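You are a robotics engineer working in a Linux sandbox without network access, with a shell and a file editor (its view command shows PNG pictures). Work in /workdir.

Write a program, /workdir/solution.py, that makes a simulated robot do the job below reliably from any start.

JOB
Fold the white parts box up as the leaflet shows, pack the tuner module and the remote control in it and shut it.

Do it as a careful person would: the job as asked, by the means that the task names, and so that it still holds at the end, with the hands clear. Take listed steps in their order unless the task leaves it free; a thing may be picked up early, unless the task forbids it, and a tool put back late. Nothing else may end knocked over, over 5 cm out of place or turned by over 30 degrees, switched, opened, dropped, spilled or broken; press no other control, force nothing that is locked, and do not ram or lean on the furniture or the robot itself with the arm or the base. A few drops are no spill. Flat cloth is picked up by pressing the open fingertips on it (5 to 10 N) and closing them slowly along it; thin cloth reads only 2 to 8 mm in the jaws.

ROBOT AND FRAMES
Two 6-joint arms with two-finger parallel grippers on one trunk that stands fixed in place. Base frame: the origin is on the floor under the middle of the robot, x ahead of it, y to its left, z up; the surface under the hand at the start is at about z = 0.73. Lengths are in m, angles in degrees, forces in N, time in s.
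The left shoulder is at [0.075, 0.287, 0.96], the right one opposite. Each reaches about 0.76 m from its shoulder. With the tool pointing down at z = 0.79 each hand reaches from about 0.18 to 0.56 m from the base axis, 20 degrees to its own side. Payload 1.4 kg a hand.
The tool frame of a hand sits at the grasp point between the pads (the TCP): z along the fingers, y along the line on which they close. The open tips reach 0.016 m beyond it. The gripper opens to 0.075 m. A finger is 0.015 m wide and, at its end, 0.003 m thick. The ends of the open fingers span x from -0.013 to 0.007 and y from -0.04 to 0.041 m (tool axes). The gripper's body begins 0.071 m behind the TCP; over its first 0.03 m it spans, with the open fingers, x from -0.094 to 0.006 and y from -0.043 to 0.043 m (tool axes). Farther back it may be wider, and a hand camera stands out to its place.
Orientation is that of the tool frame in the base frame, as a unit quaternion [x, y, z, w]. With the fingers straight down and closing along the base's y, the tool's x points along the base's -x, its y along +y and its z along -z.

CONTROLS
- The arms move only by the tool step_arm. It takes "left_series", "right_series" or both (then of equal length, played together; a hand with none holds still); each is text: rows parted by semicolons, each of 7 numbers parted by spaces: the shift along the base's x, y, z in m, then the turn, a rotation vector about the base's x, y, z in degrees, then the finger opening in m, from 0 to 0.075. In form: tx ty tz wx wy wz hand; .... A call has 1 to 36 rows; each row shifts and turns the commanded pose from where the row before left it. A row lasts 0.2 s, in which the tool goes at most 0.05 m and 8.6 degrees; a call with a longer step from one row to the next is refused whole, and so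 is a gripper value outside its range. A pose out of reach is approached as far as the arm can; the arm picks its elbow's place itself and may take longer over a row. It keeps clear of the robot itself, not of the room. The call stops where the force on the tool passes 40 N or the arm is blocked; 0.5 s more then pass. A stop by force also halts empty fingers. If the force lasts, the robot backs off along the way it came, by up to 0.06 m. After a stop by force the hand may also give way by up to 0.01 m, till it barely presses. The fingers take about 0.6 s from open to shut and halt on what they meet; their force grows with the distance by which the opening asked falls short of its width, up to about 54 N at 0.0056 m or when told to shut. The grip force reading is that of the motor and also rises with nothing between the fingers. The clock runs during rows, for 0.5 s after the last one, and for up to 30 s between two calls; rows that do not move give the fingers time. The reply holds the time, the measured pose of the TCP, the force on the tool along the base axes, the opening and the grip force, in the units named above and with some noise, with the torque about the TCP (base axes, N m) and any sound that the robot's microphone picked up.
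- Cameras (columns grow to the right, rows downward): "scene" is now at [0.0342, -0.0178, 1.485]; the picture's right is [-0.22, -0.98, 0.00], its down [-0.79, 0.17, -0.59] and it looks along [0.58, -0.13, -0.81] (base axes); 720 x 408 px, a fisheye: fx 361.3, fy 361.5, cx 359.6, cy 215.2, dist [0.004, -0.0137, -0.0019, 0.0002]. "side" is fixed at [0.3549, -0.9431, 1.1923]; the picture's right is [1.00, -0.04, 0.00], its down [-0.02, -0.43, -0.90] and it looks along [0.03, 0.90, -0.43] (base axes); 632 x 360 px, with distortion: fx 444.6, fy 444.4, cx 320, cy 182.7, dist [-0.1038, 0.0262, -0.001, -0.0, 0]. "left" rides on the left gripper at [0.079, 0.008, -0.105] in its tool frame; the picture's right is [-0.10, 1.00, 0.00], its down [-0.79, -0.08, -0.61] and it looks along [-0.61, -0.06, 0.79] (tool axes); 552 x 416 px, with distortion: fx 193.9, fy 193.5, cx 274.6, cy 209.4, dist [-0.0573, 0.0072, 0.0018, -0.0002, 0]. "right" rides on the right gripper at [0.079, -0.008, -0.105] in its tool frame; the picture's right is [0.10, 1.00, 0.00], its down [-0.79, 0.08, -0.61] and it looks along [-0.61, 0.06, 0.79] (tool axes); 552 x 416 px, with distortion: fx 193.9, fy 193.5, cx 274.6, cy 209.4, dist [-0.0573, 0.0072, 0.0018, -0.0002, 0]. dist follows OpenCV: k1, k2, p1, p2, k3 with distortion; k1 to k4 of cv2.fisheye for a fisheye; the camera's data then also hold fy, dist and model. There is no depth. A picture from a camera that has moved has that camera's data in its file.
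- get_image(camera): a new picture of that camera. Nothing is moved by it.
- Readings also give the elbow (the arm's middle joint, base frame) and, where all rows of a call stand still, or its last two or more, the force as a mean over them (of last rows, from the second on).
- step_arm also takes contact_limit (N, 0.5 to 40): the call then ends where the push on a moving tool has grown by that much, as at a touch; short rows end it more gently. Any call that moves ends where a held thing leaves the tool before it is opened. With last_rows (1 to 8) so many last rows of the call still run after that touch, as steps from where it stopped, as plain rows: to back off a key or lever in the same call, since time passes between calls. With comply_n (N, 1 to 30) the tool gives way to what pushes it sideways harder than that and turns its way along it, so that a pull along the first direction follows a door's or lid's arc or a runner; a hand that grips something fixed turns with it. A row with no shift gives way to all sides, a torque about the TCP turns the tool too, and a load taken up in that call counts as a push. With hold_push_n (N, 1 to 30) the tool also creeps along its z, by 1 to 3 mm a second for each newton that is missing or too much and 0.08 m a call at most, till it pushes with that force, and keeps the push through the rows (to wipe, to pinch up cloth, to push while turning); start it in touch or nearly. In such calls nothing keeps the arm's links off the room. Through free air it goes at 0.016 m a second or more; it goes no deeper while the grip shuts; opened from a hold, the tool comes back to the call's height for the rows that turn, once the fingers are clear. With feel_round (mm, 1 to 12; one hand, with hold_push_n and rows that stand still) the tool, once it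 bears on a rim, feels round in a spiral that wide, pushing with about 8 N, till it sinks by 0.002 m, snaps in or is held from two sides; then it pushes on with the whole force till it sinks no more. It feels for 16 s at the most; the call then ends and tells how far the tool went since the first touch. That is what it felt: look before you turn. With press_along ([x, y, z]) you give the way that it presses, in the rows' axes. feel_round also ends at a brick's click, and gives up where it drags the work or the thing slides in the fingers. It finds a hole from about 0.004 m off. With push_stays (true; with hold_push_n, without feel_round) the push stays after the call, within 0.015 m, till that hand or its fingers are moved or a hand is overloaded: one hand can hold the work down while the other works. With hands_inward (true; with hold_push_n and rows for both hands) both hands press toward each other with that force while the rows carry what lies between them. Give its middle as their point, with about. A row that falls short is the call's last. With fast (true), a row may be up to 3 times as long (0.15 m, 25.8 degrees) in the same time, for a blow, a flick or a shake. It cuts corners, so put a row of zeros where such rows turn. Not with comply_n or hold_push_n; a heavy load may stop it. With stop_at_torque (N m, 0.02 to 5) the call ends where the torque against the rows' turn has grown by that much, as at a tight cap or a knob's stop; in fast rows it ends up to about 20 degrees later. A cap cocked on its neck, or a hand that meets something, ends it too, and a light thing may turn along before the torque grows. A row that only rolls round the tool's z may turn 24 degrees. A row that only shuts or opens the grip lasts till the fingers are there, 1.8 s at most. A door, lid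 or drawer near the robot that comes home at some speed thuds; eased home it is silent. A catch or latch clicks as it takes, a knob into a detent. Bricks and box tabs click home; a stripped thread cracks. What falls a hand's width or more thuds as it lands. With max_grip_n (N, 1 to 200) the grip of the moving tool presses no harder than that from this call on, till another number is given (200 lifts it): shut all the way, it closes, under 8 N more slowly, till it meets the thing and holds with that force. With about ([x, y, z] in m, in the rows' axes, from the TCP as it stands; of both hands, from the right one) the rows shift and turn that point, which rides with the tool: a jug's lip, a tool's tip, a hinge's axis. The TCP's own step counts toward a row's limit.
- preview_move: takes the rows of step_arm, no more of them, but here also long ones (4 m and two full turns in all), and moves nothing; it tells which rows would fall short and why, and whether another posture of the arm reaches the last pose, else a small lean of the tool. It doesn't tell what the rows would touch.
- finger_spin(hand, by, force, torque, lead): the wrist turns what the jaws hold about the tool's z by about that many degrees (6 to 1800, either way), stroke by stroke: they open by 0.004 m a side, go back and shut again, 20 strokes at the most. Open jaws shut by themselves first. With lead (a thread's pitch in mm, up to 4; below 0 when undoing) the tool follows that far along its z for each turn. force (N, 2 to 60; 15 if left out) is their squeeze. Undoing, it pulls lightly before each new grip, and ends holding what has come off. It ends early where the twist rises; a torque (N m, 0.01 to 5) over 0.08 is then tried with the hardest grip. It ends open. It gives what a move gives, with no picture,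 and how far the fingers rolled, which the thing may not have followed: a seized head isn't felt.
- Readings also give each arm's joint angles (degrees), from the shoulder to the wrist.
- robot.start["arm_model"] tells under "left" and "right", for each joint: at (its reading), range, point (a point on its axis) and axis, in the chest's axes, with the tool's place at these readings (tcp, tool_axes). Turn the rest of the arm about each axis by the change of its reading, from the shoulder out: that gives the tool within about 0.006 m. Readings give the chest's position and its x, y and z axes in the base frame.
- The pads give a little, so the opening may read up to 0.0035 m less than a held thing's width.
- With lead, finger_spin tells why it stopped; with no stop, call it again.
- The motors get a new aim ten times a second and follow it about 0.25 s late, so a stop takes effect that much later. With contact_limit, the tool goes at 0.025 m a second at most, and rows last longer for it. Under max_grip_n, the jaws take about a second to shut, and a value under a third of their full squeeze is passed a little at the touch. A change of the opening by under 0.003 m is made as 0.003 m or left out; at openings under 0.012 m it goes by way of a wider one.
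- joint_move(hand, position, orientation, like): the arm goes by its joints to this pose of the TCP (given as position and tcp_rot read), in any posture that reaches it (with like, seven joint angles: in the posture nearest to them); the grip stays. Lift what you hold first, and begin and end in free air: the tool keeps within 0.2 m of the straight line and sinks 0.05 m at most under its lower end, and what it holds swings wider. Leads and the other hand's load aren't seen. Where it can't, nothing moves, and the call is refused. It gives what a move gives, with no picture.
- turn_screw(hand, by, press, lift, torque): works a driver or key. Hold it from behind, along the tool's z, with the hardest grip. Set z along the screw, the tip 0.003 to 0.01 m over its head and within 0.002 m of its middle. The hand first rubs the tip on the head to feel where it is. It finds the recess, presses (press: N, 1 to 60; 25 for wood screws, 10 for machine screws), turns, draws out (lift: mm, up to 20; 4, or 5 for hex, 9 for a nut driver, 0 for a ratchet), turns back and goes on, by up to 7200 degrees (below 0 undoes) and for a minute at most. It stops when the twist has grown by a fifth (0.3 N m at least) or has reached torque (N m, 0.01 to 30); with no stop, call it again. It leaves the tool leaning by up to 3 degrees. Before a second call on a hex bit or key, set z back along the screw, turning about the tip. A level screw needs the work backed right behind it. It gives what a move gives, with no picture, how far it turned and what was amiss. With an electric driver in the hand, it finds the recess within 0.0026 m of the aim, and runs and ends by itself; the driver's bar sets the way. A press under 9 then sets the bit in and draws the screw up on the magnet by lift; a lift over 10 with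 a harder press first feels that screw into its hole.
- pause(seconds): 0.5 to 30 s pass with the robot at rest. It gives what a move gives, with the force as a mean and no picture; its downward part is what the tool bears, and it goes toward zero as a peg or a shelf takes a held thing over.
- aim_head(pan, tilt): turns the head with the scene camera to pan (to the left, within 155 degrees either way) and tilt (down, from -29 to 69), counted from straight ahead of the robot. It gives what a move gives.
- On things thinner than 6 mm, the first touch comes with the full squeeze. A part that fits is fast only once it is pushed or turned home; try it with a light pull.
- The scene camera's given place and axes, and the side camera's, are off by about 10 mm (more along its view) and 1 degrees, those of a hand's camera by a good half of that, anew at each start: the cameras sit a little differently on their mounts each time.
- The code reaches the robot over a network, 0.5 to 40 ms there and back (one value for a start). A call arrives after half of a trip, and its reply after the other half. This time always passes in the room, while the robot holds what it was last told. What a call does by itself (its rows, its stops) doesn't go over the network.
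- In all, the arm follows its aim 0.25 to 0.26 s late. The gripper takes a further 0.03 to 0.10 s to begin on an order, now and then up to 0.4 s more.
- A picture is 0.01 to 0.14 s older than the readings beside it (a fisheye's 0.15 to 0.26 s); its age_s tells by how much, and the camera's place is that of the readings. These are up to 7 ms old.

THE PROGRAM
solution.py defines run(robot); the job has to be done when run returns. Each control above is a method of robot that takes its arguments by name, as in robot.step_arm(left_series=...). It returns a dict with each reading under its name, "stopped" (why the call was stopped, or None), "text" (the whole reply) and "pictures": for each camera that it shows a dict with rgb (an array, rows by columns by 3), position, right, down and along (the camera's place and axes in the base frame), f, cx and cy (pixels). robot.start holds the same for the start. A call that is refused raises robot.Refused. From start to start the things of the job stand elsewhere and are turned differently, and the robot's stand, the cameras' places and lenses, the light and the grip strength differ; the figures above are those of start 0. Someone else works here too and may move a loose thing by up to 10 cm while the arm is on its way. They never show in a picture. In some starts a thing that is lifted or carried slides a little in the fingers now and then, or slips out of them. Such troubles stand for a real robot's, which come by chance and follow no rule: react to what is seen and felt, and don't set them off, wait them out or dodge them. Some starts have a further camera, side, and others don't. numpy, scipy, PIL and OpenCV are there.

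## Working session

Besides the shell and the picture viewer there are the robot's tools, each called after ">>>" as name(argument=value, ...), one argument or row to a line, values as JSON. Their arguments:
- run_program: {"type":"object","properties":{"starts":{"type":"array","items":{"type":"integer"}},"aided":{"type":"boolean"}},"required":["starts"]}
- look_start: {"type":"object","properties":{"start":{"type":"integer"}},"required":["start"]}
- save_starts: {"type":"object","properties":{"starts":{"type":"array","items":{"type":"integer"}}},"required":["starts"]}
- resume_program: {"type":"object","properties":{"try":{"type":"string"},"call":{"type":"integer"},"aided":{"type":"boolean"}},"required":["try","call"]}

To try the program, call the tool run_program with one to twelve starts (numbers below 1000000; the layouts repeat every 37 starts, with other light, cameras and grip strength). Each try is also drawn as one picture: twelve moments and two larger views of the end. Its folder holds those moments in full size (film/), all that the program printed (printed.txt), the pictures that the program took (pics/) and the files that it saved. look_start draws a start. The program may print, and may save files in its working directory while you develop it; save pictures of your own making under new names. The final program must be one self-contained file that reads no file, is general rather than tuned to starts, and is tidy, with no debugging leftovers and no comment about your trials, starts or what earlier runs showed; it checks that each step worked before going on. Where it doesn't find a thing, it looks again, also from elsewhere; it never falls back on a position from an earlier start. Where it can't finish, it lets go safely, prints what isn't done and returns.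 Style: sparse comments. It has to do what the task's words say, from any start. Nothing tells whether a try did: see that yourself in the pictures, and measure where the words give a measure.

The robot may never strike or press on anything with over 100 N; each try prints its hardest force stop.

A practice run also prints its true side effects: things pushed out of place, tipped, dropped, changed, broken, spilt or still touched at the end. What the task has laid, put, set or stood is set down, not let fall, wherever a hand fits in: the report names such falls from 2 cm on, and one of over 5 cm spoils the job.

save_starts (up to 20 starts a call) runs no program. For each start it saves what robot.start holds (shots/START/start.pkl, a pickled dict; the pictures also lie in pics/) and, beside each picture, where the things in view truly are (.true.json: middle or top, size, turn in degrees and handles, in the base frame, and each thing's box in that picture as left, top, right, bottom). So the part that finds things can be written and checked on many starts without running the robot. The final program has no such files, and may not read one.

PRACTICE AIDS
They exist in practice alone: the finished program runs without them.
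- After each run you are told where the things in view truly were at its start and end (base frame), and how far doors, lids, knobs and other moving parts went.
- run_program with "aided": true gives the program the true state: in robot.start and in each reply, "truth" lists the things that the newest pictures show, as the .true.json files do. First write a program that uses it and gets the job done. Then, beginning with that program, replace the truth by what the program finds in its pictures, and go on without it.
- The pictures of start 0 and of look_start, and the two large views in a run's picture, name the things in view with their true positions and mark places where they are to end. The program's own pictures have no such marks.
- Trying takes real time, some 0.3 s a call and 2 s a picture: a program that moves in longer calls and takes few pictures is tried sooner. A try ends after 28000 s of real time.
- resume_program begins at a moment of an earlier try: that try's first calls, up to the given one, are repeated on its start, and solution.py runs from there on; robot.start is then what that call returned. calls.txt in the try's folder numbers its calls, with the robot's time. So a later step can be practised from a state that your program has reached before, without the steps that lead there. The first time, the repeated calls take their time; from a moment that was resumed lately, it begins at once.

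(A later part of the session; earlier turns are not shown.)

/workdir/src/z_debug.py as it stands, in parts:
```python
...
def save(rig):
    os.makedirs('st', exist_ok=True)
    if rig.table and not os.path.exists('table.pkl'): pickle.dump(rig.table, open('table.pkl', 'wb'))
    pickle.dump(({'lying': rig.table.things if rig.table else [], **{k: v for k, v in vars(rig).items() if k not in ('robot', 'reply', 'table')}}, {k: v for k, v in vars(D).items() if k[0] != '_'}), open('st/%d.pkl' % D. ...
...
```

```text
truly, at the end (base frame, m): white parts box middle [0.399, 0.0, 0.731], turned 179.0 degrees; tuner module middle [0.389, 0.018, 0.741], turned -91.0 degrees; white parts box inside top [0.398, -0.002, 0.733], turned 179.0 degrees; remote control middle [0.393, -0.038, 0.741], turned -90.0 degrees; white parts box right back ear middle [0.33, -0.068, 0.761], turned to 89.9 degrees (shut 90.0, open 0.0); green magnet ring middle [0.388, -0.586, 0.745], turned -78.0 degrees; white parts box wall top middle [0.399, 0.068, 0.79], turned to 80.5 degrees (shut 90.0, open 0.0); white parts box right front ear middle [0.332, 0.069, 0.761], turned to 89.6 degrees (shut 90.0, open 0.0); white parts box back wall middle [0.398, -0.073, 0.761], turned to 88.0 degrees (shut 90.0, open 0.0); white parts box front wall middle [0.399, 0.071, 0.761], turned to 89.6 degrees (shut 90.0, open 0.0); white parts box inner wall middle [0.399, 0.064, 0.762], turned to 98.7 degrees (shut 90.0, open 0.0); white parts box lid flap middle [0.399, 0.06, 0.761], turned to 86.0 degrees (shut 90.0, open 0.0); white parts box left back ear middle [0.465, -0.069, 0.761], turned to 89.9 degrees (shut 90.0, open 0.0); spacer ring middle [0.488, -0.585, 0.745], turned -90.0 degrees; white parts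 box left front ear middle [0.467, 0.067, 0.761], turned to 89.6 degrees (shut 90.0, open 0.0); white parts box right lid wing middle [0.31, -0.004, 0.766], turned to 99.2 degrees (shut 90.0, open 0.0)
truly, parts that move: white parts box right back ear turns from 90 (shut) to 0 (open) degrees: 0 at the start, -24.2 to 162.4 on the way, 89.9 at the end; white parts box right lid wing turns from 90 (shut) to 0 (open) degrees: 0 at the start, 0 to 167.6 on the way, 99.2 at the end; white parts box right front ear turns from 90 (shut) to 0 (open) degrees: -0 at the start, -23.9 to 143.2 on the way, 89.6 at the end; white parts box right side turns from 90 (shut) to 0 (open) degrees: -0 at the start, -0 to 146.6 on the way, 89.6 at the end; white parts box back wall turns from 90 (shut) to 0 (open) degrees: -0 at the start, -1.3 to 90.6 on the way, 88 at the end; white parts box lid turns from 90 (shut) to 0 (open) degrees: -0 at the start, -0.2 to 93.8 on the way, 93.8 at the end; white parts box front wall turns from 90 (shut) to 0 (open) degrees: -0 at the start, -0.2 to 90 on the way, 89.6 at the end; white parts box wall top turns from 90 (shut) to 0 (open) degrees: -0 at the start, -0.1 to 97 on the way, 80.5 at the end
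The box is folded, packed and shut.

start 241: the program ran to its end; ended at 999 s after 501 calls; force stops 0; side effects: none; picture: runs/089_start241/film.png
truly, at the start (base frame, m): white parts box middle [0.483, 0.033, 0.731], turned 141.0 degrees; tuner module middle [0.369, 0.255, 0.738], turned -8.0 degrees; white parts box inside top [0.482, 0.032, 0.733], turned 141.0 degrees; remote control middle [0.47, -0.301, 0.738], turned -79.0 degrees; white parts box lid middle [0.359, -0.119, 0.731], turned to 0.0 degrees (shut 90.0, open 0.0); white parts box right lid wing middle [0.269, -0.05, 0.731], turned to 0.0 degrees (shut 90.0, open 0.0); white parts box lid flap middle [0.302, -0.19, 0.731], turned to -0.0 degrees (shut 90.0, open 0.0); white parts box right side middle [0.385, 0.113, 0.731], turned to -0.0 degrees (shut 90.0, open 0.0); white parts box right front ear middle [0.447, 0.188, 0.731], turned to -0.0 degrees (shut 90.0, open 0.0); white parts box back wall middle [0.419, -0.045, 0.731], turned to -0.0 degrees (shut 90.0, open 0.0); white parts box right back ear middle [0.324, 0.036, 0.731], turned to 0.0 degrees (shut 90.0, open 0.0); white parts box left lid wing middle [0.446, -0.193, 0.731], turned to 0.0 degrees (shut 90.0, open 0.0); white parts box left back ear middle [0.519, -0.121, 0.731], turned to 0.0 degrees (shut 90.0, open 0.0); white parts box front wall middle [0.546, 0.112, 0.731], turned to -0.0 degrees (shut 90.0, open 0.0); white parts box wall top middle [0.566, 0.137, 0.731], turned to -0.0 degrees (shut 90.0, open 0.0); white parts box inner wall middle [0.586, 0.162, 0.731], turned to -0.0 degrees (shut 90.0, open 0.0)
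truly, at the end (base frame, m): white parts box middle [0.406, -0.004, 0.731], turned 178.0 degrees; tuner module middle [0.397, 0.016, 0.741], turned -91.0 degrees; white parts box inside top [0.406, -0.005, 0.733], turned 178.0 degrees; remote control middle [0.402, -0.04, 0.741], turned -93.0 degrees; green magnet ring middle [0.338, -0.486, 0.745], turned -78.0 degrees; spacer ring middle [0.438, -0.485, 0.745], turned -90.0 degrees; blue magnet ring middle [0.338, -0.552, 0.745], turned -78.0 degrees; red magnet ring middle [0.433, -0.55, 0.745], turned -105.0 degrees; white parts box right back ear middle [0.337, -0.07, 0.761], turned to 89.8 degrees (shut 90.0, open 0.0); white parts box right front ear middle [0.341, 0.067, 0.761], turned to 89.6 degrees (shut 90.0, open 0.0); white parts box wall top middle [0.408, 0.065, 0.79], turned to 80.2 degrees (shut 90.0, open 0.0); ring board middle [0.388, -0.585, 0.737], turned -90.0 degrees; white parts box back wall middle [0.404, -0.076, 0.761], turned to 88.0 degrees (shut 90.0, open 0.0); spacer ring middle [0.343, -0.619, 0.745], turned -90.0 degrees; white parts box front wall middle [0.408, 0.068, 0.761], turned to 89.6 degrees (shut 90.0, open 0.0); white parts box inner wall middle [0.408, 0.061, 0.762], turned to 99.0 degrees (shut 90.0, open 0.0)
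truly, parts that move: white parts box lid turns from 90 (shut) to 0 (open) degrees: 0 at the start, -0.3 to 94.5 on the way, 94.5 at the end; white parts box right lid wing turns from 90 (shut) to 0 (open) degrees: 0 at the start, 0 to 172 on the way, 101.9 at the end; white parts box lid flap turns from 90 (shut) to 0 (open) degrees: -0 at the start, -0 to 114.3 on the way, 85.3 at the end; white parts box right side turns from 90 (shut) to 0 (open) degrees: -0 at the start, -0 to 150.2 on the way, 89.8 at the end; white parts box right front ear turns from 90 (shut) to 0 (open) degrees: -0 at the start, -41.7 to 143.3 on the way, 89.6 at the end; white parts box back wall turns from 90 (shut) to 0 (open) degrees: -0 at the start, -1.2 to 90.6 on the way, 88 at the end; white parts box right back ear turns from 90 (shut) to 0 (open) degrees: 0 at the start, -41.7 to 168.9 on the way, 89.8 at the end; white parts box left lid wing turns from 90 (shut) to 0 (open) degrees: 0 at the start, 0 to 171.7 on the way, 101.6 at the end
The box is folded, packed and shut.

start 244: the program ran to its end; ended at 1035 s after 508 calls; force stops 0; side effects: none; picture: runs/089_start244/film.png
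truly, at the start (base frame, m): white parts box middle [0.343, 0.121, 0.731], turned -169.0 degrees; tuner module middle [0.284, 0.398, 0.738], turned 114.0 degrees; white parts box inside top [0.343, 0.119, 0.733], turned -169.0 degrees; remote control middle [0.355, -0.36, 0.738], turned 110.0 degrees; spacer ring middle [0.338, -0.485, 0.745], turned -90.0 degrees; white parts box front wall middle [0.324, 0.22, 0.731], turned to -0.0 degrees (shut 90.0, open 0.0); white parts box wall top middle [0.318, 0.251, 0.731], turned to -0.0 degrees (shut 90.0, open 0.0); white parts box inner wall middle [0.313, 0.283, 0.731], turned to -0.0 degrees (shut 90.0, open 0.0); red magnet ring middle [0.333, -0.55, 0.745], turned -105.0 degrees; magnet carrier middle [0.478, -0.5, 0.751], turned -90.0 degrees; white parts box left front ear middle [0.448, 0.24, 0.731], turned to -0.0 degrees (shut 90.0, open 0.0); green magnet ring middle [0.238, -0.486, 0.745], turned -78.0 degrees; white parts box left side middle [0.467, 0.144, 0.731], turned to 0.0 degrees (shut 90.0, open 0.0); blue magnet ring middle [0.238, -0.552, 0.745], turned -78.0 degrees; green magnet ring middle [0.333, -0.618, 0.745], turned -105.0 degrees; ring board middle [0.288, -0.585, 0.737], turned -90.0 degrees
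truly, at the end (base frame, m): white parts box middle [0.393, 0.03, 0.731], turned 180.0 degrees; tuner module middle [0.392, 0.047, 0.741], turned 88.0 degrees; white parts box inside top [0.393, 0.028, 0.733], turned 180.0 degrees; remote control middle [0.394, -0.006, 0.741], turned 88.0 degrees; spacer ring middle [0.338, -0.485, 0.745], turned -90.0 degrees; green magnet ring middle [0.238, -0.486, 0.745], turned -78.0 degrees; red magnet ring middle [0.333, -0.55, 0.745], turned -105.0 degrees; blue magnet ring middle [0.238, -0.552, 0.745], turned -78.0 degrees; white parts box wall top middle [0.394, 0.098, 0.79], turned to 80.1 degrees (shut 90.0, open 0.0); white parts box right front ear middle [0.326, 0.099, 0.761], turned to 89.6 degrees (shut 90.0, open 0.0); magnet carrier middle [0.478, -0.5, 0.751], turned -90.0 degrees; white parts box front wall middle [0.394, 0.102, 0.761], turned to 89.6 degrees (shut 90.0, open 0.0); white parts box inner wall middle [0.394, 0.094, 0.762], turned to 99.1 degrees (shut 90.0, open 0.0); white parts box lid flap middle [0.394, 0.09, 0.761], turned to 86.2 degrees (shut 90.0, open 0.0); ring board middle [0.288, -0.585, 0.737], turned -90.0 degrees; white parts box left front ear middle [0.461, 0.098, 0.761], turned to 89.6 degrees (shut 90.0, open 0.0)
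truly, parts that move: white parts box front wall turns from 90 (shut) to 0 (open) degrees: -0 at the start, -0.2 to 90.1 on the way, 89.6 at the end; white parts box wall top turns from 90 (shut) to 0 (open) degrees: -0 at the start, -0.1 to 96.1 on the way, 80.1 at the end; white parts box inner wall turns from 90 (shut) to 0 (open) degrees: -0 at the start, -0 to 108.3 on the way, 99.1 at the end; white parts box left front ear turns from 90 (shut) to 0 (open) degrees: -0 at the start, -32.2 to 143.6 on the way, 89.6 at the end; white parts box left side turns from 90 (shut) to 0 (open) degrees: 0 at the start, 0 to 147.9 on the way, 89.6 at the end; white parts box right front ear turns from 90 (shut) to 0 (open) degrees: -0 at the start, -23.3 to 144.8 on the way, 89.6 at the end; white parts box lid flap turns from 90 (shut) to 0 (open) degrees: -0 at the start, -0 to 113.5 on the way, 86.2 at the end; white parts box right lid wing turns from 90 (shut) to 0 (open) degrees: 0 at the start, 0 to 167.6 on the way, 99.5 at the end
The box is folded, packed and shut.

start 247: the program ran to its end; ended at 1388 s after 720 calls; force stops 3, the hardest at 40 N; side effects: none; picture: runs/089_start247/film.png
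truly, at the start (base frame, m): white parts box middle [0.319, 0.01, 0.731], turned 10.0 degrees; tuner module middle [0.477, 0.273, 0.738], turned 91.0 degrees; white parts box inside top [0.318, 0.012, 0.733], turned 10.0 degrees; remote control middle [0.322, -0.358, 0.738], turned 150.0 degrees; white parts box inner wall middle [0.348, -0.152, 0.731], turned to -0.0 degrees (shut 90.0, open 0.0); white parts box wall top middle [0.342, -0.121, 0.731], turned to -0.0 degrees (shut 90.0, open 0.0); white parts box front wall middle [0.336, -0.089, 0.731], turned to -0.0 degrees (shut 90.0, open 0.0); white parts box right front ear middle [0.459, -0.064, 0.731], turned to -0.0 degrees (shut 90.0, open 0.0); white parts box left front ear middle [0.212, -0.108, 0.731], turned to -0.0 degrees (shut 90.0, open 0.0); white parts box lid flap middle [0.268, 0.293, 0.731], turned to -0.0 degrees (shut 90.0, open 0.0); white parts box right side middle [0.442, 0.032, 0.731], turned to -0.0 degrees (shut 90.0, open 0.0); white parts box left side middle [0.195, -0.012, 0.731], turned to 0.0 degrees (shut 90.0, open 0.0); white parts box lid middle [0.284, 0.203, 0.731], turned to -0.0 degrees (shut 90.0, open 0.0); white parts box right lid wing middle [0.395, 0.227, 0.731], turned to 0.0 degrees (shut 90.0, open 0.0); white parts box back wall middle [0.301, 0.109, 0.731], turned to -0.0 degrees (shut 90.0, open 0.0); white parts box left lid wing middle [0.171, 0.186, 0.731], turned to 0.0 degrees (shut 90.0, open 0.0)
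truly, at the end (base frame, m): white parts box middle [0.392, 0.015, 0.731], turned 2.0 degrees; tuner module middle [0.387, -0.006, 0.741], turned 89.0 degrees; white parts box inside top [0.392, 0.017, 0.733], turned 2.0 degrees; remote control middle [0.392, 0.048, 0.741], turned -87.0 degrees; spacer ring middle [0.338, -0.485, 0.745], turned -90.0 degrees; green magnet ring middle [0.238, -0.486, 0.745], turned -78.0 degrees; red magnet ring middle [0.333, -0.55, 0.745], turned -105.0 degrees; blue magnet ring middle [0.238, -0.552, 0.745], turned -78.0 degrees; magnet carrier middle [0.478, -0.5, 0.751], turned -90.0 degrees; white parts box left back ear middle [0.322, 0.081, 0.761], turned to 89.9 degrees (shut 90.0, open 0.0); ring board middle [0.288, -0.585, 0.737], turned -90.0 degrees; white parts box back wall middle [0.389, 0.088, 0.761], turned to 88.0 degrees (shut 90.0, open 0.0); white parts box left front ear middle [0.328, -0.056, 0.761], turned to 89.6 degrees (shut 90.0, open 0.0); white parts box wall top middle [0.395, -0.053, 0.79], turned to 81.7 degrees (shut 90.0, open 0.0); green magnet ring middle [0.333, -0.618, 0.745], turned -105.0 degrees; white parts box front wall middle [0.395, -0.056, 0.761], turned to 89.6 degrees (shut 90.0, open 0.0)
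truly, parts that move: white parts box inner wall turns from 90 (shut) to 0 (open) degrees: -0 at the start, -1.6 to 109 on the way, 97.9 at the end; white parts box wall top turns from 90 (shut) to 0 (open) degrees: -0 at the start, -0 to 96.7 on the way, 81.7 at the end; white parts box front wall turns from 90 (shut) to 0 (open) degrees: -0 at the start, -0.3 to 90.5 on the way, 89.6 at the end; white parts box right front ear turns from 90 (shut) to 0 (open) degrees: -0 at the start, -23.2 to 144.3 on the way, 89.6 at the end; white parts box left front ear turns from 90 (shut) to 0 (open) degrees: -0 at the start, -11.5 to 145.1 on the way, 89.6 at the end; white parts box lid flap turns from 90 (shut) to 0 (open) degrees: -0 at the start, -0 to 109.8 on the way, 85.3 at the end; white parts box right side turns from 90 (shut) to 0 (open) degrees: -0 at the start, -0 to 146.3 on the way, 89.7 at the end; white parts box left side turns from 90 (shut) to 0 (open) degrees: 0 at the start, 0 to 140.3 on the way, 89.7 at the end
Trying again to bend the top of the front wall: the top bends no further.
Trying again to bend the top of the front wall: the top bends no further.
Trying again to bend up the flap: a move was cut short: out of reach.
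Trying again to raise the back wall: a move was cut short: stopped in row 9 (right hand): the force on the tool passed its limit at 40 N (the readings are from after the stop); the commanded pose is now the measured one.
Trying again to shut the lid: the flap did not go into the box.
The box is folded, packed and shut.

start 250: the program ran to its end; ended at 1069 s after 535 calls; force stops 0; side effects: none; picture: runs/089_start250/film.png
truly, at the start (base frame, m): white parts box middle [0.423, 0.064, 0.731], turned -4.0 degrees; tuner module middle [0.454, 0.512, 0.738], turned 54.0 degrees; white parts box inside top [0.423, 0.066, 0.733], turned -4.0 degrees; remote control middle [0.493, -0.178, 0.738], turned -111.0 degrees; white parts box lid flap middle [0.442, 0.35, 0.731], turned to -0.0 degrees (shut 90.0, open 0.0); white parts box lid middle [0.436, 0.26, 0.731], turned to -0.0 degrees (shut 90.0, open 0.0); white parts box left lid wing middle [0.322, 0.271, 0.731], turned to 0.0 degrees (shut 90.0, open 0.0); white parts box left front ear middle [0.291, -0.025, 0.731], turned to -0.0 degrees (shut 90.0, open 0.0); white parts box left side middle [0.297, 0.072, 0.731], turned to 0.0 degrees (shut 90.0, open 0.0); white parts box back wall middle [0.429, 0.164, 0.731], turned to -0.0 degrees (shut 90.0, open 0.0); white parts box right lid wing middle [0.549, 0.255, 0.731], turned to 0.0 degrees (shut 90.0, open 0.0); white parts box left back ear middle [0.304, 0.17, 0.731], turned to 0.0 degrees (shut 90.0, open 0.0); white parts box front wall middle [0.416, -0.037, 0.731], turned to -0.0 degrees (shut 90.0, open 0.0); white parts box wall top middle [0.414, -0.069, 0.731], turned to -0.0 degrees (shut 90.0, open 0.0); white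 parts box inner wall middle [0.412, -0.101, 0.731], turned to -0.0 degrees (shut 90.0, open 0.0); white parts box right back ear middle [0.554, 0.153, 0.731], turned to 0.0 degrees (shut 90.0, open 0.0)
truly, at the end (base frame, m): white parts box middle [0.402, 0.004, 0.731], turned 1.0 degrees; tuner module middle [0.402, -0.017, 0.741], turned 91.0 degrees; white parts box inside top [0.402, 0.006, 0.733], turned 1.0 degrees; remote control middle [0.402, 0.037, 0.741], turned -89.0 degrees; green magnet ring middle [0.338, -0.436, 0.745], turned -78.0 degrees; blue magnet ring middle [0.338, -0.502, 0.745], turned -78.0 degrees; spacer ring middle [0.438, -0.435, 0.745], turned -90.0 degrees; red magnet ring middle [0.433, -0.5, 0.745], turned -105.0 degrees; ring board middle [0.388, -0.535, 0.737], turned -90.0 degrees; spacer ring middle [0.343, -0.569, 0.745], turned -90.0 degrees; white parts box left back ear middle [0.334, 0.072, 0.761], turned to 89.9 degrees (shut 90.0, open 0.0); green magnet ring middle [0.433, -0.568, 0.745], turned -105.0 degrees; white parts box back wall middle [0.401, 0.077, 0.761], turned to 88.0 degrees (shut 90.0, open 0.0); white parts box left front ear middle [0.336, -0.065, 0.761], turned to 89.6 degrees (shut 90.0, open 0.0); white parts box wall top middle [0.403, -0.064, 0.79], turned to 80.2 degrees (shut 90.0, open 0.0); white parts box front wall middle [0.404, -0.067, 0.761], turned to 89.6 degrees (shut 90.0, open 0.0)
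truly, parts that move: white parts box lid flap turns from 90 (shut) to 0 (open) degrees: -0 at the start, -0 to 114.3 on the way, 85.9 at the end; white parts box lid turns from 90 (shut) to 0 (open) degrees: -0 at the start, -0.7 to 94 on the way, 94 at the end; white parts box left lid wing turns from 90 (shut) to 0 (open) degrees: 0 at the start, 0 to 168.8 on the way, 99.8 at the end; white parts box left front ear turns from 90 (shut) to 0 (open) degrees: -0 at the start, -24.1 to 144.5 on the way, 89.6 at the end; white parts box left side turns from 90 (shut) to 0 (open) degrees: 0 at the start, 0 to 146.6 on the way, 89.6 at the end; white parts box back wall turns from 90 (shut) to 0 (open) degrees: -0 at the start, -1.3 to 90.5 on the way, 88 at the end; white parts box right lid wing turns from 90 (shut) to 0 (open) degrees: 0 at the start, 0 to 168.9 on the way, 99.8 at the end; white parts box left back ear turns from 90 (shut) to 0 (open) degrees: 0 at the start, -24.3 to 163.5 on the way, 89.9 at the end
Trying again to pack the remote control: a move was cut short: stopped in row 5 (right hand): the held thing left the tool; the commanded pose is now the measured one.
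The box is folded, packed and shut.

start 255: the program ran to its end; ended at 1119 s after 563 calls; force stops 1, the hardest at 40 N; side effects: none; picture: runs/089_start255/film.png
truly, at the start (base frame, m): white parts box middle [0.352, 0.002, 0.731], turned 2.0 degrees; tuner module middle [0.586, 0.417, 0.738], turned 154.0 degrees; white parts box inside top [0.352, 0.003, 0.733], turned 2.0 degrees; remote control middle [0.52, -0.223, 0.738], turned -102.0 degrees; white parts box inner wall middle [0.359, -0.163, 0.731], turned to -0.0 degrees (shut 90.0, open 0.0); white parts box lid middle [0.343, 0.198, 0.731], turned to 0.0 degrees (shut 90.0, open 0.0); white parts box wall top middle [0.357, -0.131, 0.731], turned to -0.0 degrees (shut 90.0, open 0.0); white parts box front wall middle [0.356, -0.099, 0.731], turned to -0.0 degrees (shut 90.0, open 0.0); white parts box back wall middle [0.347, 0.102, 0.731], turned to -0.0 degrees (shut 90.0, open 0.0); white parts box lid flap middle [0.339, 0.289, 0.731], turned to -0.0 degrees (shut 90.0, open 0.0); white parts box left lid wing middle [0.229, 0.196, 0.731], turned to 0.0 degrees (shut 90.0, open 0.0); white parts box right lid wing middle [0.457, 0.206, 0.731], turned to 0.0 degrees (shut 90.0, open 0.0); white parts box right front ear middle [0.481, -0.09, 0.731], turned to -0.0 degrees (shut 90.0, open 0.0); white parts box left front ear middle [0.231, -0.101, 0.731], turned to -0.0 degrees (shut 90.0, open 0.0); white parts box left back ear middle [0.222, 0.094, 0.731], turned to 0.0 degrees (shut 90.0, open 0.0); white parts box right back ear middle [0.473, 0.105, 0.731], turned to 0.0 degrees (shut 90.0, open 0.0)
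truly, at the end (base frame, m): white parts box middle [0.395, 0.043, 0.731], turned 4.0 degrees; tuner module middle [0.396, 0.019, 0.741], turned 93.0 degrees; white parts box inside top [0.395, 0.044, 0.733], turned 4.0 degrees; remote control middle [0.388, 0.074, 0.741], turned -85.0 degrees; green magnet ring middle [0.288, -0.436, 0.745], turned -78.0 degrees; spacer ring middle [0.388, -0.435, 0.745], turned -90.0 degrees; blue magnet ring middle [0.288, -0.502, 0.745], turned -78.0 degrees; red magnet ring middle [0.383, -0.5, 0.745], turned -105.0 degrees; ring board middle [0.338, -0.535, 0.737], turned -90.0 degrees; white parts box left back ear middle [0.323, 0.106, 0.761], turned to 89.8 degrees (shut 90.0, open 0.0); white parts box back wall middle [0.39, 0.115, 0.761], turned to 88.0 degrees (shut 90.0, open 0.0); spacer ring middle [0.293, -0.569, 0.745], turned -90.0 degrees; green magnet ring middle [0.383, -0.568, 0.745], turned -105.0 degrees; magnet carrier middle [0.528, -0.45, 0.751], turned -90.0 degrees; white parts box right back ear middle [0.457, 0.115, 0.761], turned to 89.8 degrees (shut 90.0, open 0.0); white parts box lid middle [0.394, 0.049, 0.787], turned to 94.1 degrees (shut 90.0, open 0.0)
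truly, parts that move: white parts box inner wall turns from 90 (shut) to 0 (open) degrees: -0 at the start, -3.4 to 110 on the way, 98.6 at the end; white parts box lid turns from 90 (shut) to 0 (open) degrees: 0 at the start, -0.1 to 94.1 on the way, 94.1 at the end; white parts box wall top turns from 90 (shut) to 0 (open) degrees: -0 at the start, -0.1 to 96.7 on the way, 80.6 at the end; white parts box front wall turns from 90 (shut) to 0 (open) degrees: -0 at the start, -1.9 to 90.5 on the way, 89.6 at the end; white parts box back wall turns from 90 (shut) to 0 (open) degrees: -0 at the start, -0.1 to 90.6 on the way, 88 at the end; white parts box lid flap turns from 90 (shut) to 0 (open) degrees: -0 at the start, -0 to 107.8 on the way, 85.7 at the end; white parts box left lid wing turns from 90 (shut) to 0 (open) degrees: 0 at the start, 0 to 171.3 on the way, 101 at the end; white parts box right lid wing turns from 90 (shut) to 0 (open) degrees: 0 at the start, 0 to 169.7 on the way, 100 at the end
Trying again to crease the right side: a move was cut short: out of reach.
Trying again to bend the top of the front wall: a move was cut short: stopped in row 3 (left hand): the force on the tool passed its limit at 40 N (the readings are from after the stop); the commanded pose is now the measured one.
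Trying again to shut the lid: the flap did not go into the box.
The box is folded, packed and shut.

start 257: the program ran to its end; ended at 1435 s after 730 calls; force stops 0; side effects: none; picture: runs/089_start257/film.png
truly, at the start (base frame, m): white parts box middle [0.495, -0.036, 0.731], turned 12.0 degrees; tuner module middle [0.559, 0.385, 0.738], turned 132.0 degrees; white parts box inside top [0.495, -0.034, 0.733], turned 12.0 degrees; remote control middle [0.509, -0.469, 0.738], turned -153.0 degrees; white parts box left lid wing middle [0.341, 0.135, 0.731], turned to 0.0 degrees (shut 90.0, open 0.0); white parts box lid middle [0.453, 0.156, 0.731], turned to -0.0 degrees (shut 90.0, open 0.0); white parts box lid flap middle [0.434, 0.245, 0.731], turned to -0.0 degrees (shut 90.0, open 0.0); white parts box left back ear middle [0.352, 0.033, 0.731], turned to 0.0 degrees (shut 90.0, open 0.0); white parts box back wall middle [0.474, 0.062, 0.731], turned to -0.0 degrees (shut 90.0, open 0.0); white parts box right lid wing middle [0.564, 0.183, 0.731], turned to 0.0 degrees (shut 90.0, open 0.0); green magnet ring middle [0.388, -0.586, 0.745], turned -78.0 degrees; white parts box left side middle [0.372, -0.063, 0.731], turned to 0.0 degrees (shut 90.0, open 0.0); white parts box right back ear middle [0.597, 0.086, 0.731], turned to 0.0 degrees (shut 90.0, open 0.0); blue magnet ring middle [0.388, -0.652, 0.745], turned -78.0 degrees; spacer ring middle [0.488, -0.585, 0.745], turned -90.0 degrees; white parts box right side middle [0.618, -0.009, 0.731], turned to -0.0 degrees (shut 90.0, open 0.0)
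truly, at the end (base frame, m): white parts box middle [0.406, -0.012, 0.731], turned 1.0 degrees; white parts box inside top [0.406, -0.01, 0.733], turned 1.0 degrees; remote control middle [0.399, 0.022, 0.741], turned -91.0 degrees; white parts box left front ear middle [0.34, -0.082, 0.761], turned to 89.6 degrees (shut 90.0, open 0.0); white parts box wall top middle [0.407, -0.08, 0.79], turned to 80.1 degrees (shut 90.0, open 0.0); white parts box front wall middle [0.407, -0.084, 0.761], turned to 89.6 degrees (shut 90.0, open 0.0); green magnet ring middle [0.388, -0.586, 0.745], turned -78.0 degrees; white parts box inner wall middle [0.407, -0.077, 0.762], turned to 99.1 degrees (shut 90.0, open 0.0); white parts box lid flap middle [0.407, -0.072, 0.759], turned to 85.2 degrees (shut 90.0, open 0.0); white parts box left back ear middle [0.337, 0.055, 0.761], turned to 89.9 degrees (shut 90.0, open 0.0); white parts box back wall middle [0.404, 0.061, 0.761], turned to 88.0 degrees (shut 90.0, open 0.0); white parts box right front ear middle [0.474, -0.079, 0.761], turned to 89.6 degrees (shut 90.0, open 0.0); spacer ring middle [0.488, -0.585, 0.745], turned -90.0 degrees; white parts box left side middle [0.309, -0.014, 0.761], turned to 89.7 degrees (shut 90.0, open 0.0); white parts box left lid wing middle [0.317, -0.009, 0.765], turned to 99.2 degrees (shut 90.0, open 0.0); white parts box right back ear middle [0.471, 0.058, 0.761], turned to 89.9 degrees (shut 90.0, open 0.0)
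truly, parts that move: white parts box left lid wing turns from 90 (shut) to 0 (open) degrees: 0 at the start, 0 to 168.3 on the way, 99.2 at the end; white parts box lid turns from 90 (shut) to 0 (open) degrees: -0 at the start, -0.2 to 94.6 on the way, 94.6 at the end; white parts box lid flap turns from 90 (shut) to 0 (open) degrees: -0 at the start, -0 to 110.4 on the way, 85.2 at the end; white parts box left back ear turns from 90 (shut) to 0 (open) degrees: 0 at the start, -22.5 to 162.6 on the way, 89.9 at the end; white parts box back wall turns from 90 (shut) to 0 (open) degrees: -0 at the start, -1 to 90.6 on the way, 88 at the end; white parts box right lid wing turns from 90 (shut) to 0 (open) degrees: 0 at the start, 0 to 167.3 on the way, 98.6 at the end; white parts box left side turns from 90 (shut) to 0 (open) degrees: 0 at the start, 0 to 145.9 on the way, 89.7 at the end; white parts box right back ear turns from 90 (shut) to 0 (open) degrees: 0 at the start, -20.5 to 169.5 on the way, 89.9 at the end
Trying again to bend the top of the front wall: the top bends no further.
Trying again to bend the top of the front wall: the top bends no further.
Trying again to shut the lid: the flap did not go into the box.
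The box is folded, packed and shut.
```

```bash
cd /workdir && ls runs/089_start257 runs/089_start257/film | head -40; python - <<'E'
from PIL import Image
import glob
fs=sorted(glob.glob('runs/089_start*/film.png'))
print(Image.open(fs[0]).size)
E
```

```text
runs/089_start257:
calls.txt
film
film.png
pics
printed.txt
solution.py

runs/089_start257/film:
00_0s.png
01_54s.png
02_106s.png
03_183s.png
04_284s.png
05_441s.png
06_688s.png
07_854s.png
08_1060s.png
09_1181s.png
10_1324s.png
11_1435s.png
(1280, 1000)
```

View /workdir/runs/089_start257/film.png

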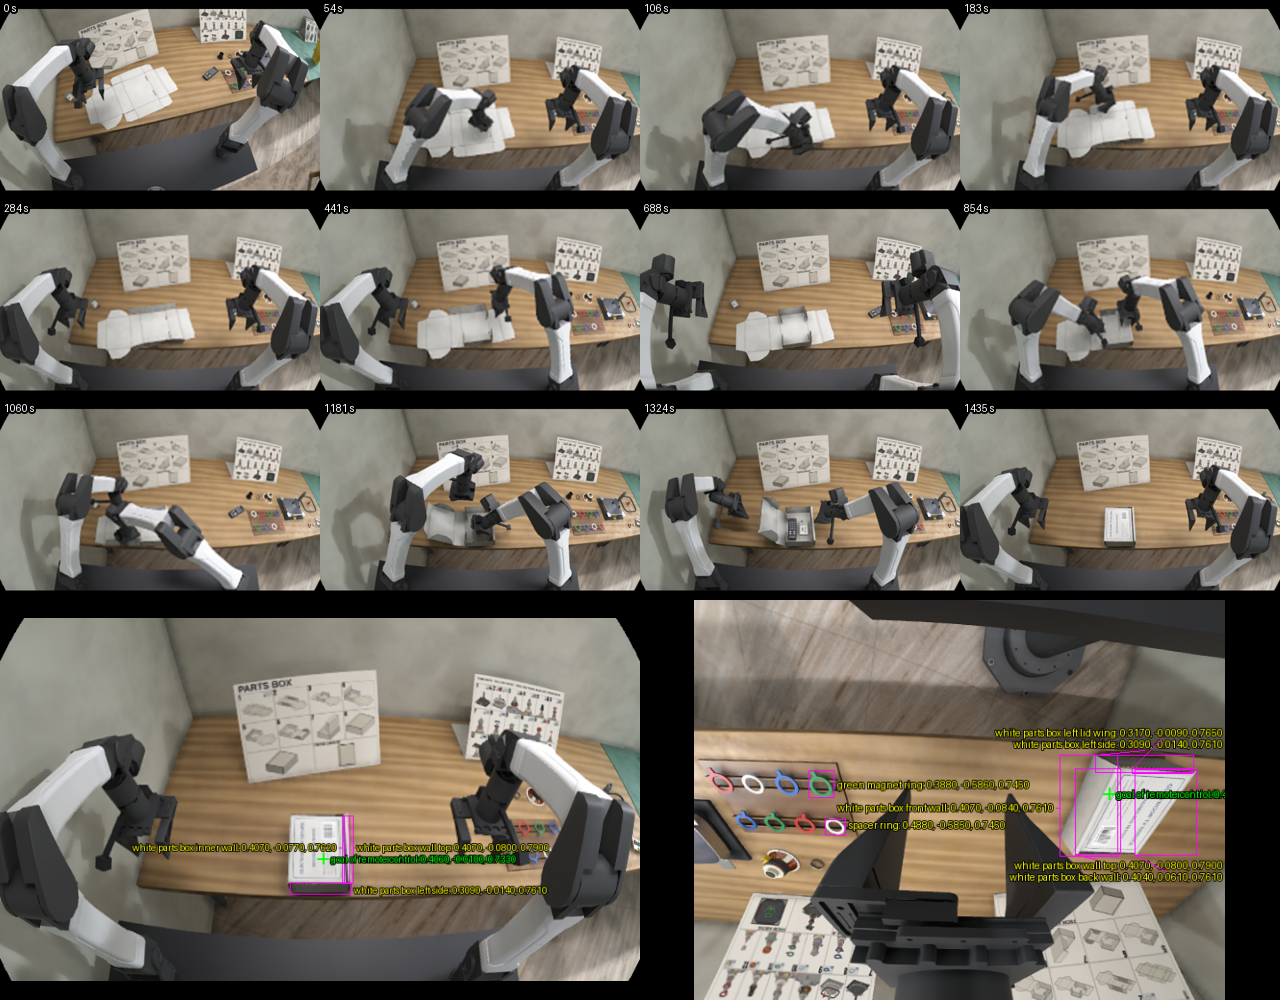

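```bash
cd /workdir && python - <<'E'
from PIL import Image, ImageDraw
import glob
ds=sorted(glob.glob('runs/089_start*'))
W,H=320,250
m=Image.new('RGB',(W*4,H*3))
for i,d in enumerate(ds):
    im=Image.open(d+'/film.png').crop((200,760,440,950)).resize((W,H),Image.LANCZOS)
    f=sorted(glob.glob(d+'/film/*'))[-1]
    im=Image.open(f).convert('RGB'); w,h=im.size
    im=im.crop((w//2-110,int(h*0.42),w//2+110,int(h*0.42)+172)).resize((W,H),Image.LANCZOS)
    ImageDraw.Draw(im).text((4,4),d[-3:],fill=(255,255,0))
    m.paste(im,(i%4*W,i//4*H))
m.save('view/ends.png')
im=Image.open('runs/089_start257/film/10_1324s.png'); w,h=im.size; print(w,h)
im.crop((w//2-120,int(h*0.42),w//2+80,int(h*0.42)+150)).resize((800,600),Image.LANCZOS).save('view/m.png')
E
```

```text
640 400
```

View /workdir/view/ends.png

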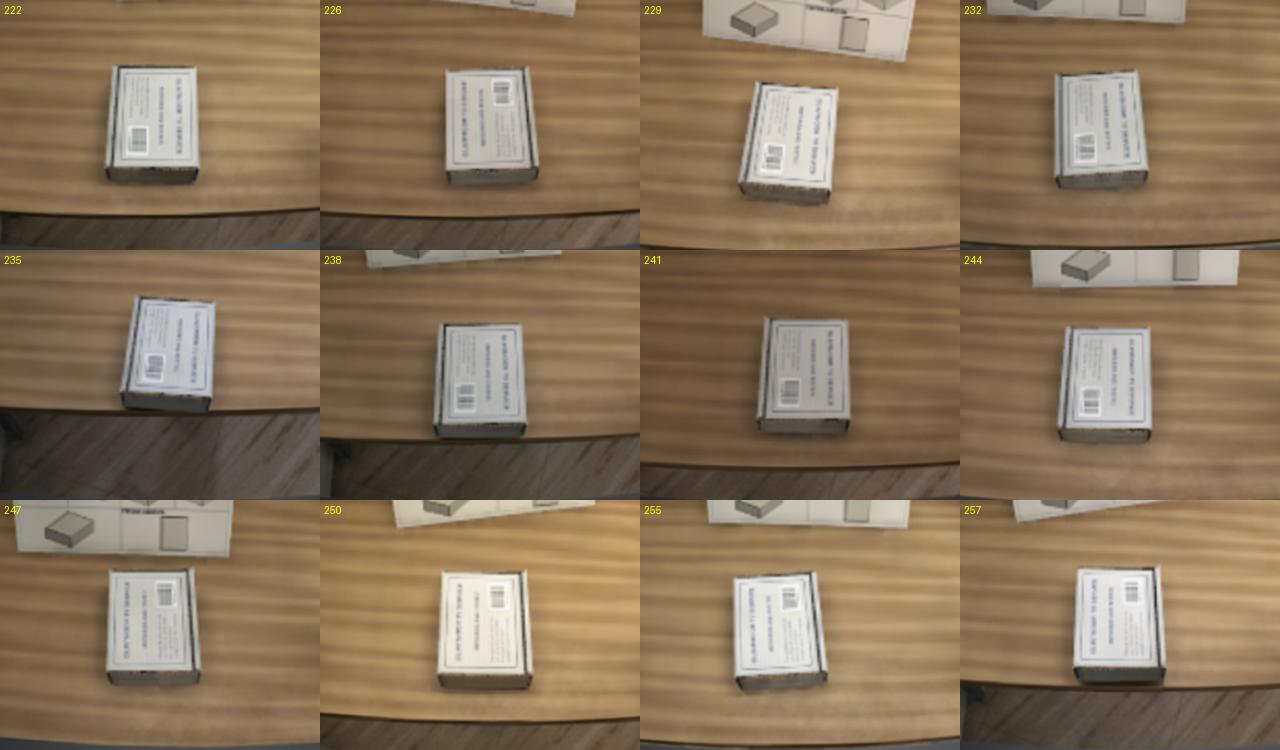

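View /workdir/view/m.png

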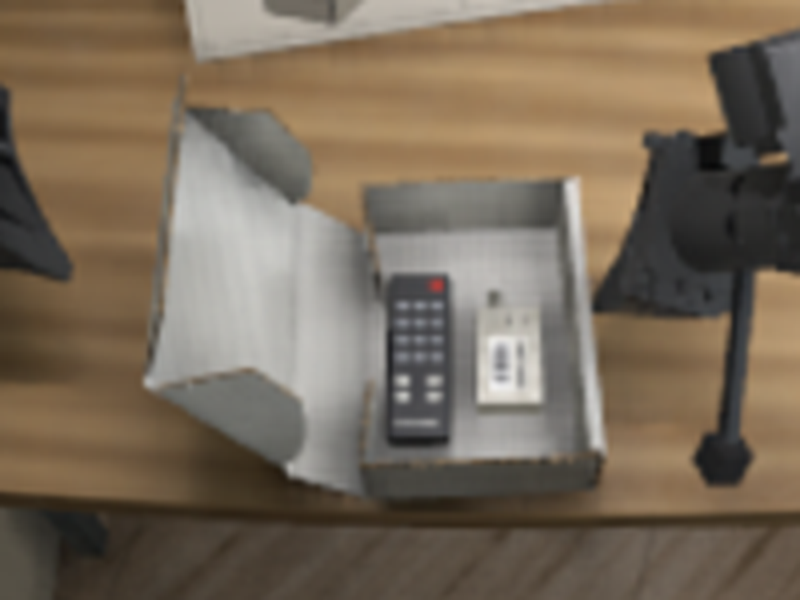

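```bash
cd /workdir && head -c 900 runs/089_start222/calls.txt; echo; for s in 222 229 235 247 255; do echo == $s; grep -n -i -E "force on the tool|stopped" runs/089_start$s/calls.txt | cut -c1-260 | head; done
```

```text
1 3.0 s step_arm
2 4.2 s aim_head
3 5.2 s pause
4 5.2 s get_image
5 11.8 s step_arm
6 11.8 s get_image
7 11.9 s get_image
8 19.1 s step_arm
9 19.8 s joint_move
10 19.8 s get_image
11 21.0 s step_arm
12 21.7 s joint_move
13 21.7 s get_image
14 22.5 s step_arm
15 24.6 s step_arm
16 29.4 s step_arm
17 30.9 s step_arm
18 31.6 s joint_move
19 31.6 s get_image
20 33.0 s step_arm
21 33.7 s joint_move
22 33.8 s get_image
23 34.7 s step_arm
24 36.8 s step_arm
25 41.4 s step_arm
26 42.9 s step_arm
27 43.6 s joint_move
28 43.6 s get_image
29 44.9 s step_arm
30 45.7 s joint_move
31 45.7 s get_image
32 46.8 s step_arm
33 48.9 s step_arm
34 53.4 s step_arm
35 55.0 s step_arm
36 55.7 s joint_move
37 55.7 s get_image
38 57.2 s step_arm
39 57.9 s joint_move
40 57.9 s get_image
41 58.8 s step_arm
42 60.9 s step_arm
43 66.8 s step_arm
44 68.5 s step_arm
45 69.3 s joint_move
46 69.3 s get_image
47 74.0 s st
== 222
== 229
== 235
== 247
== 255
```

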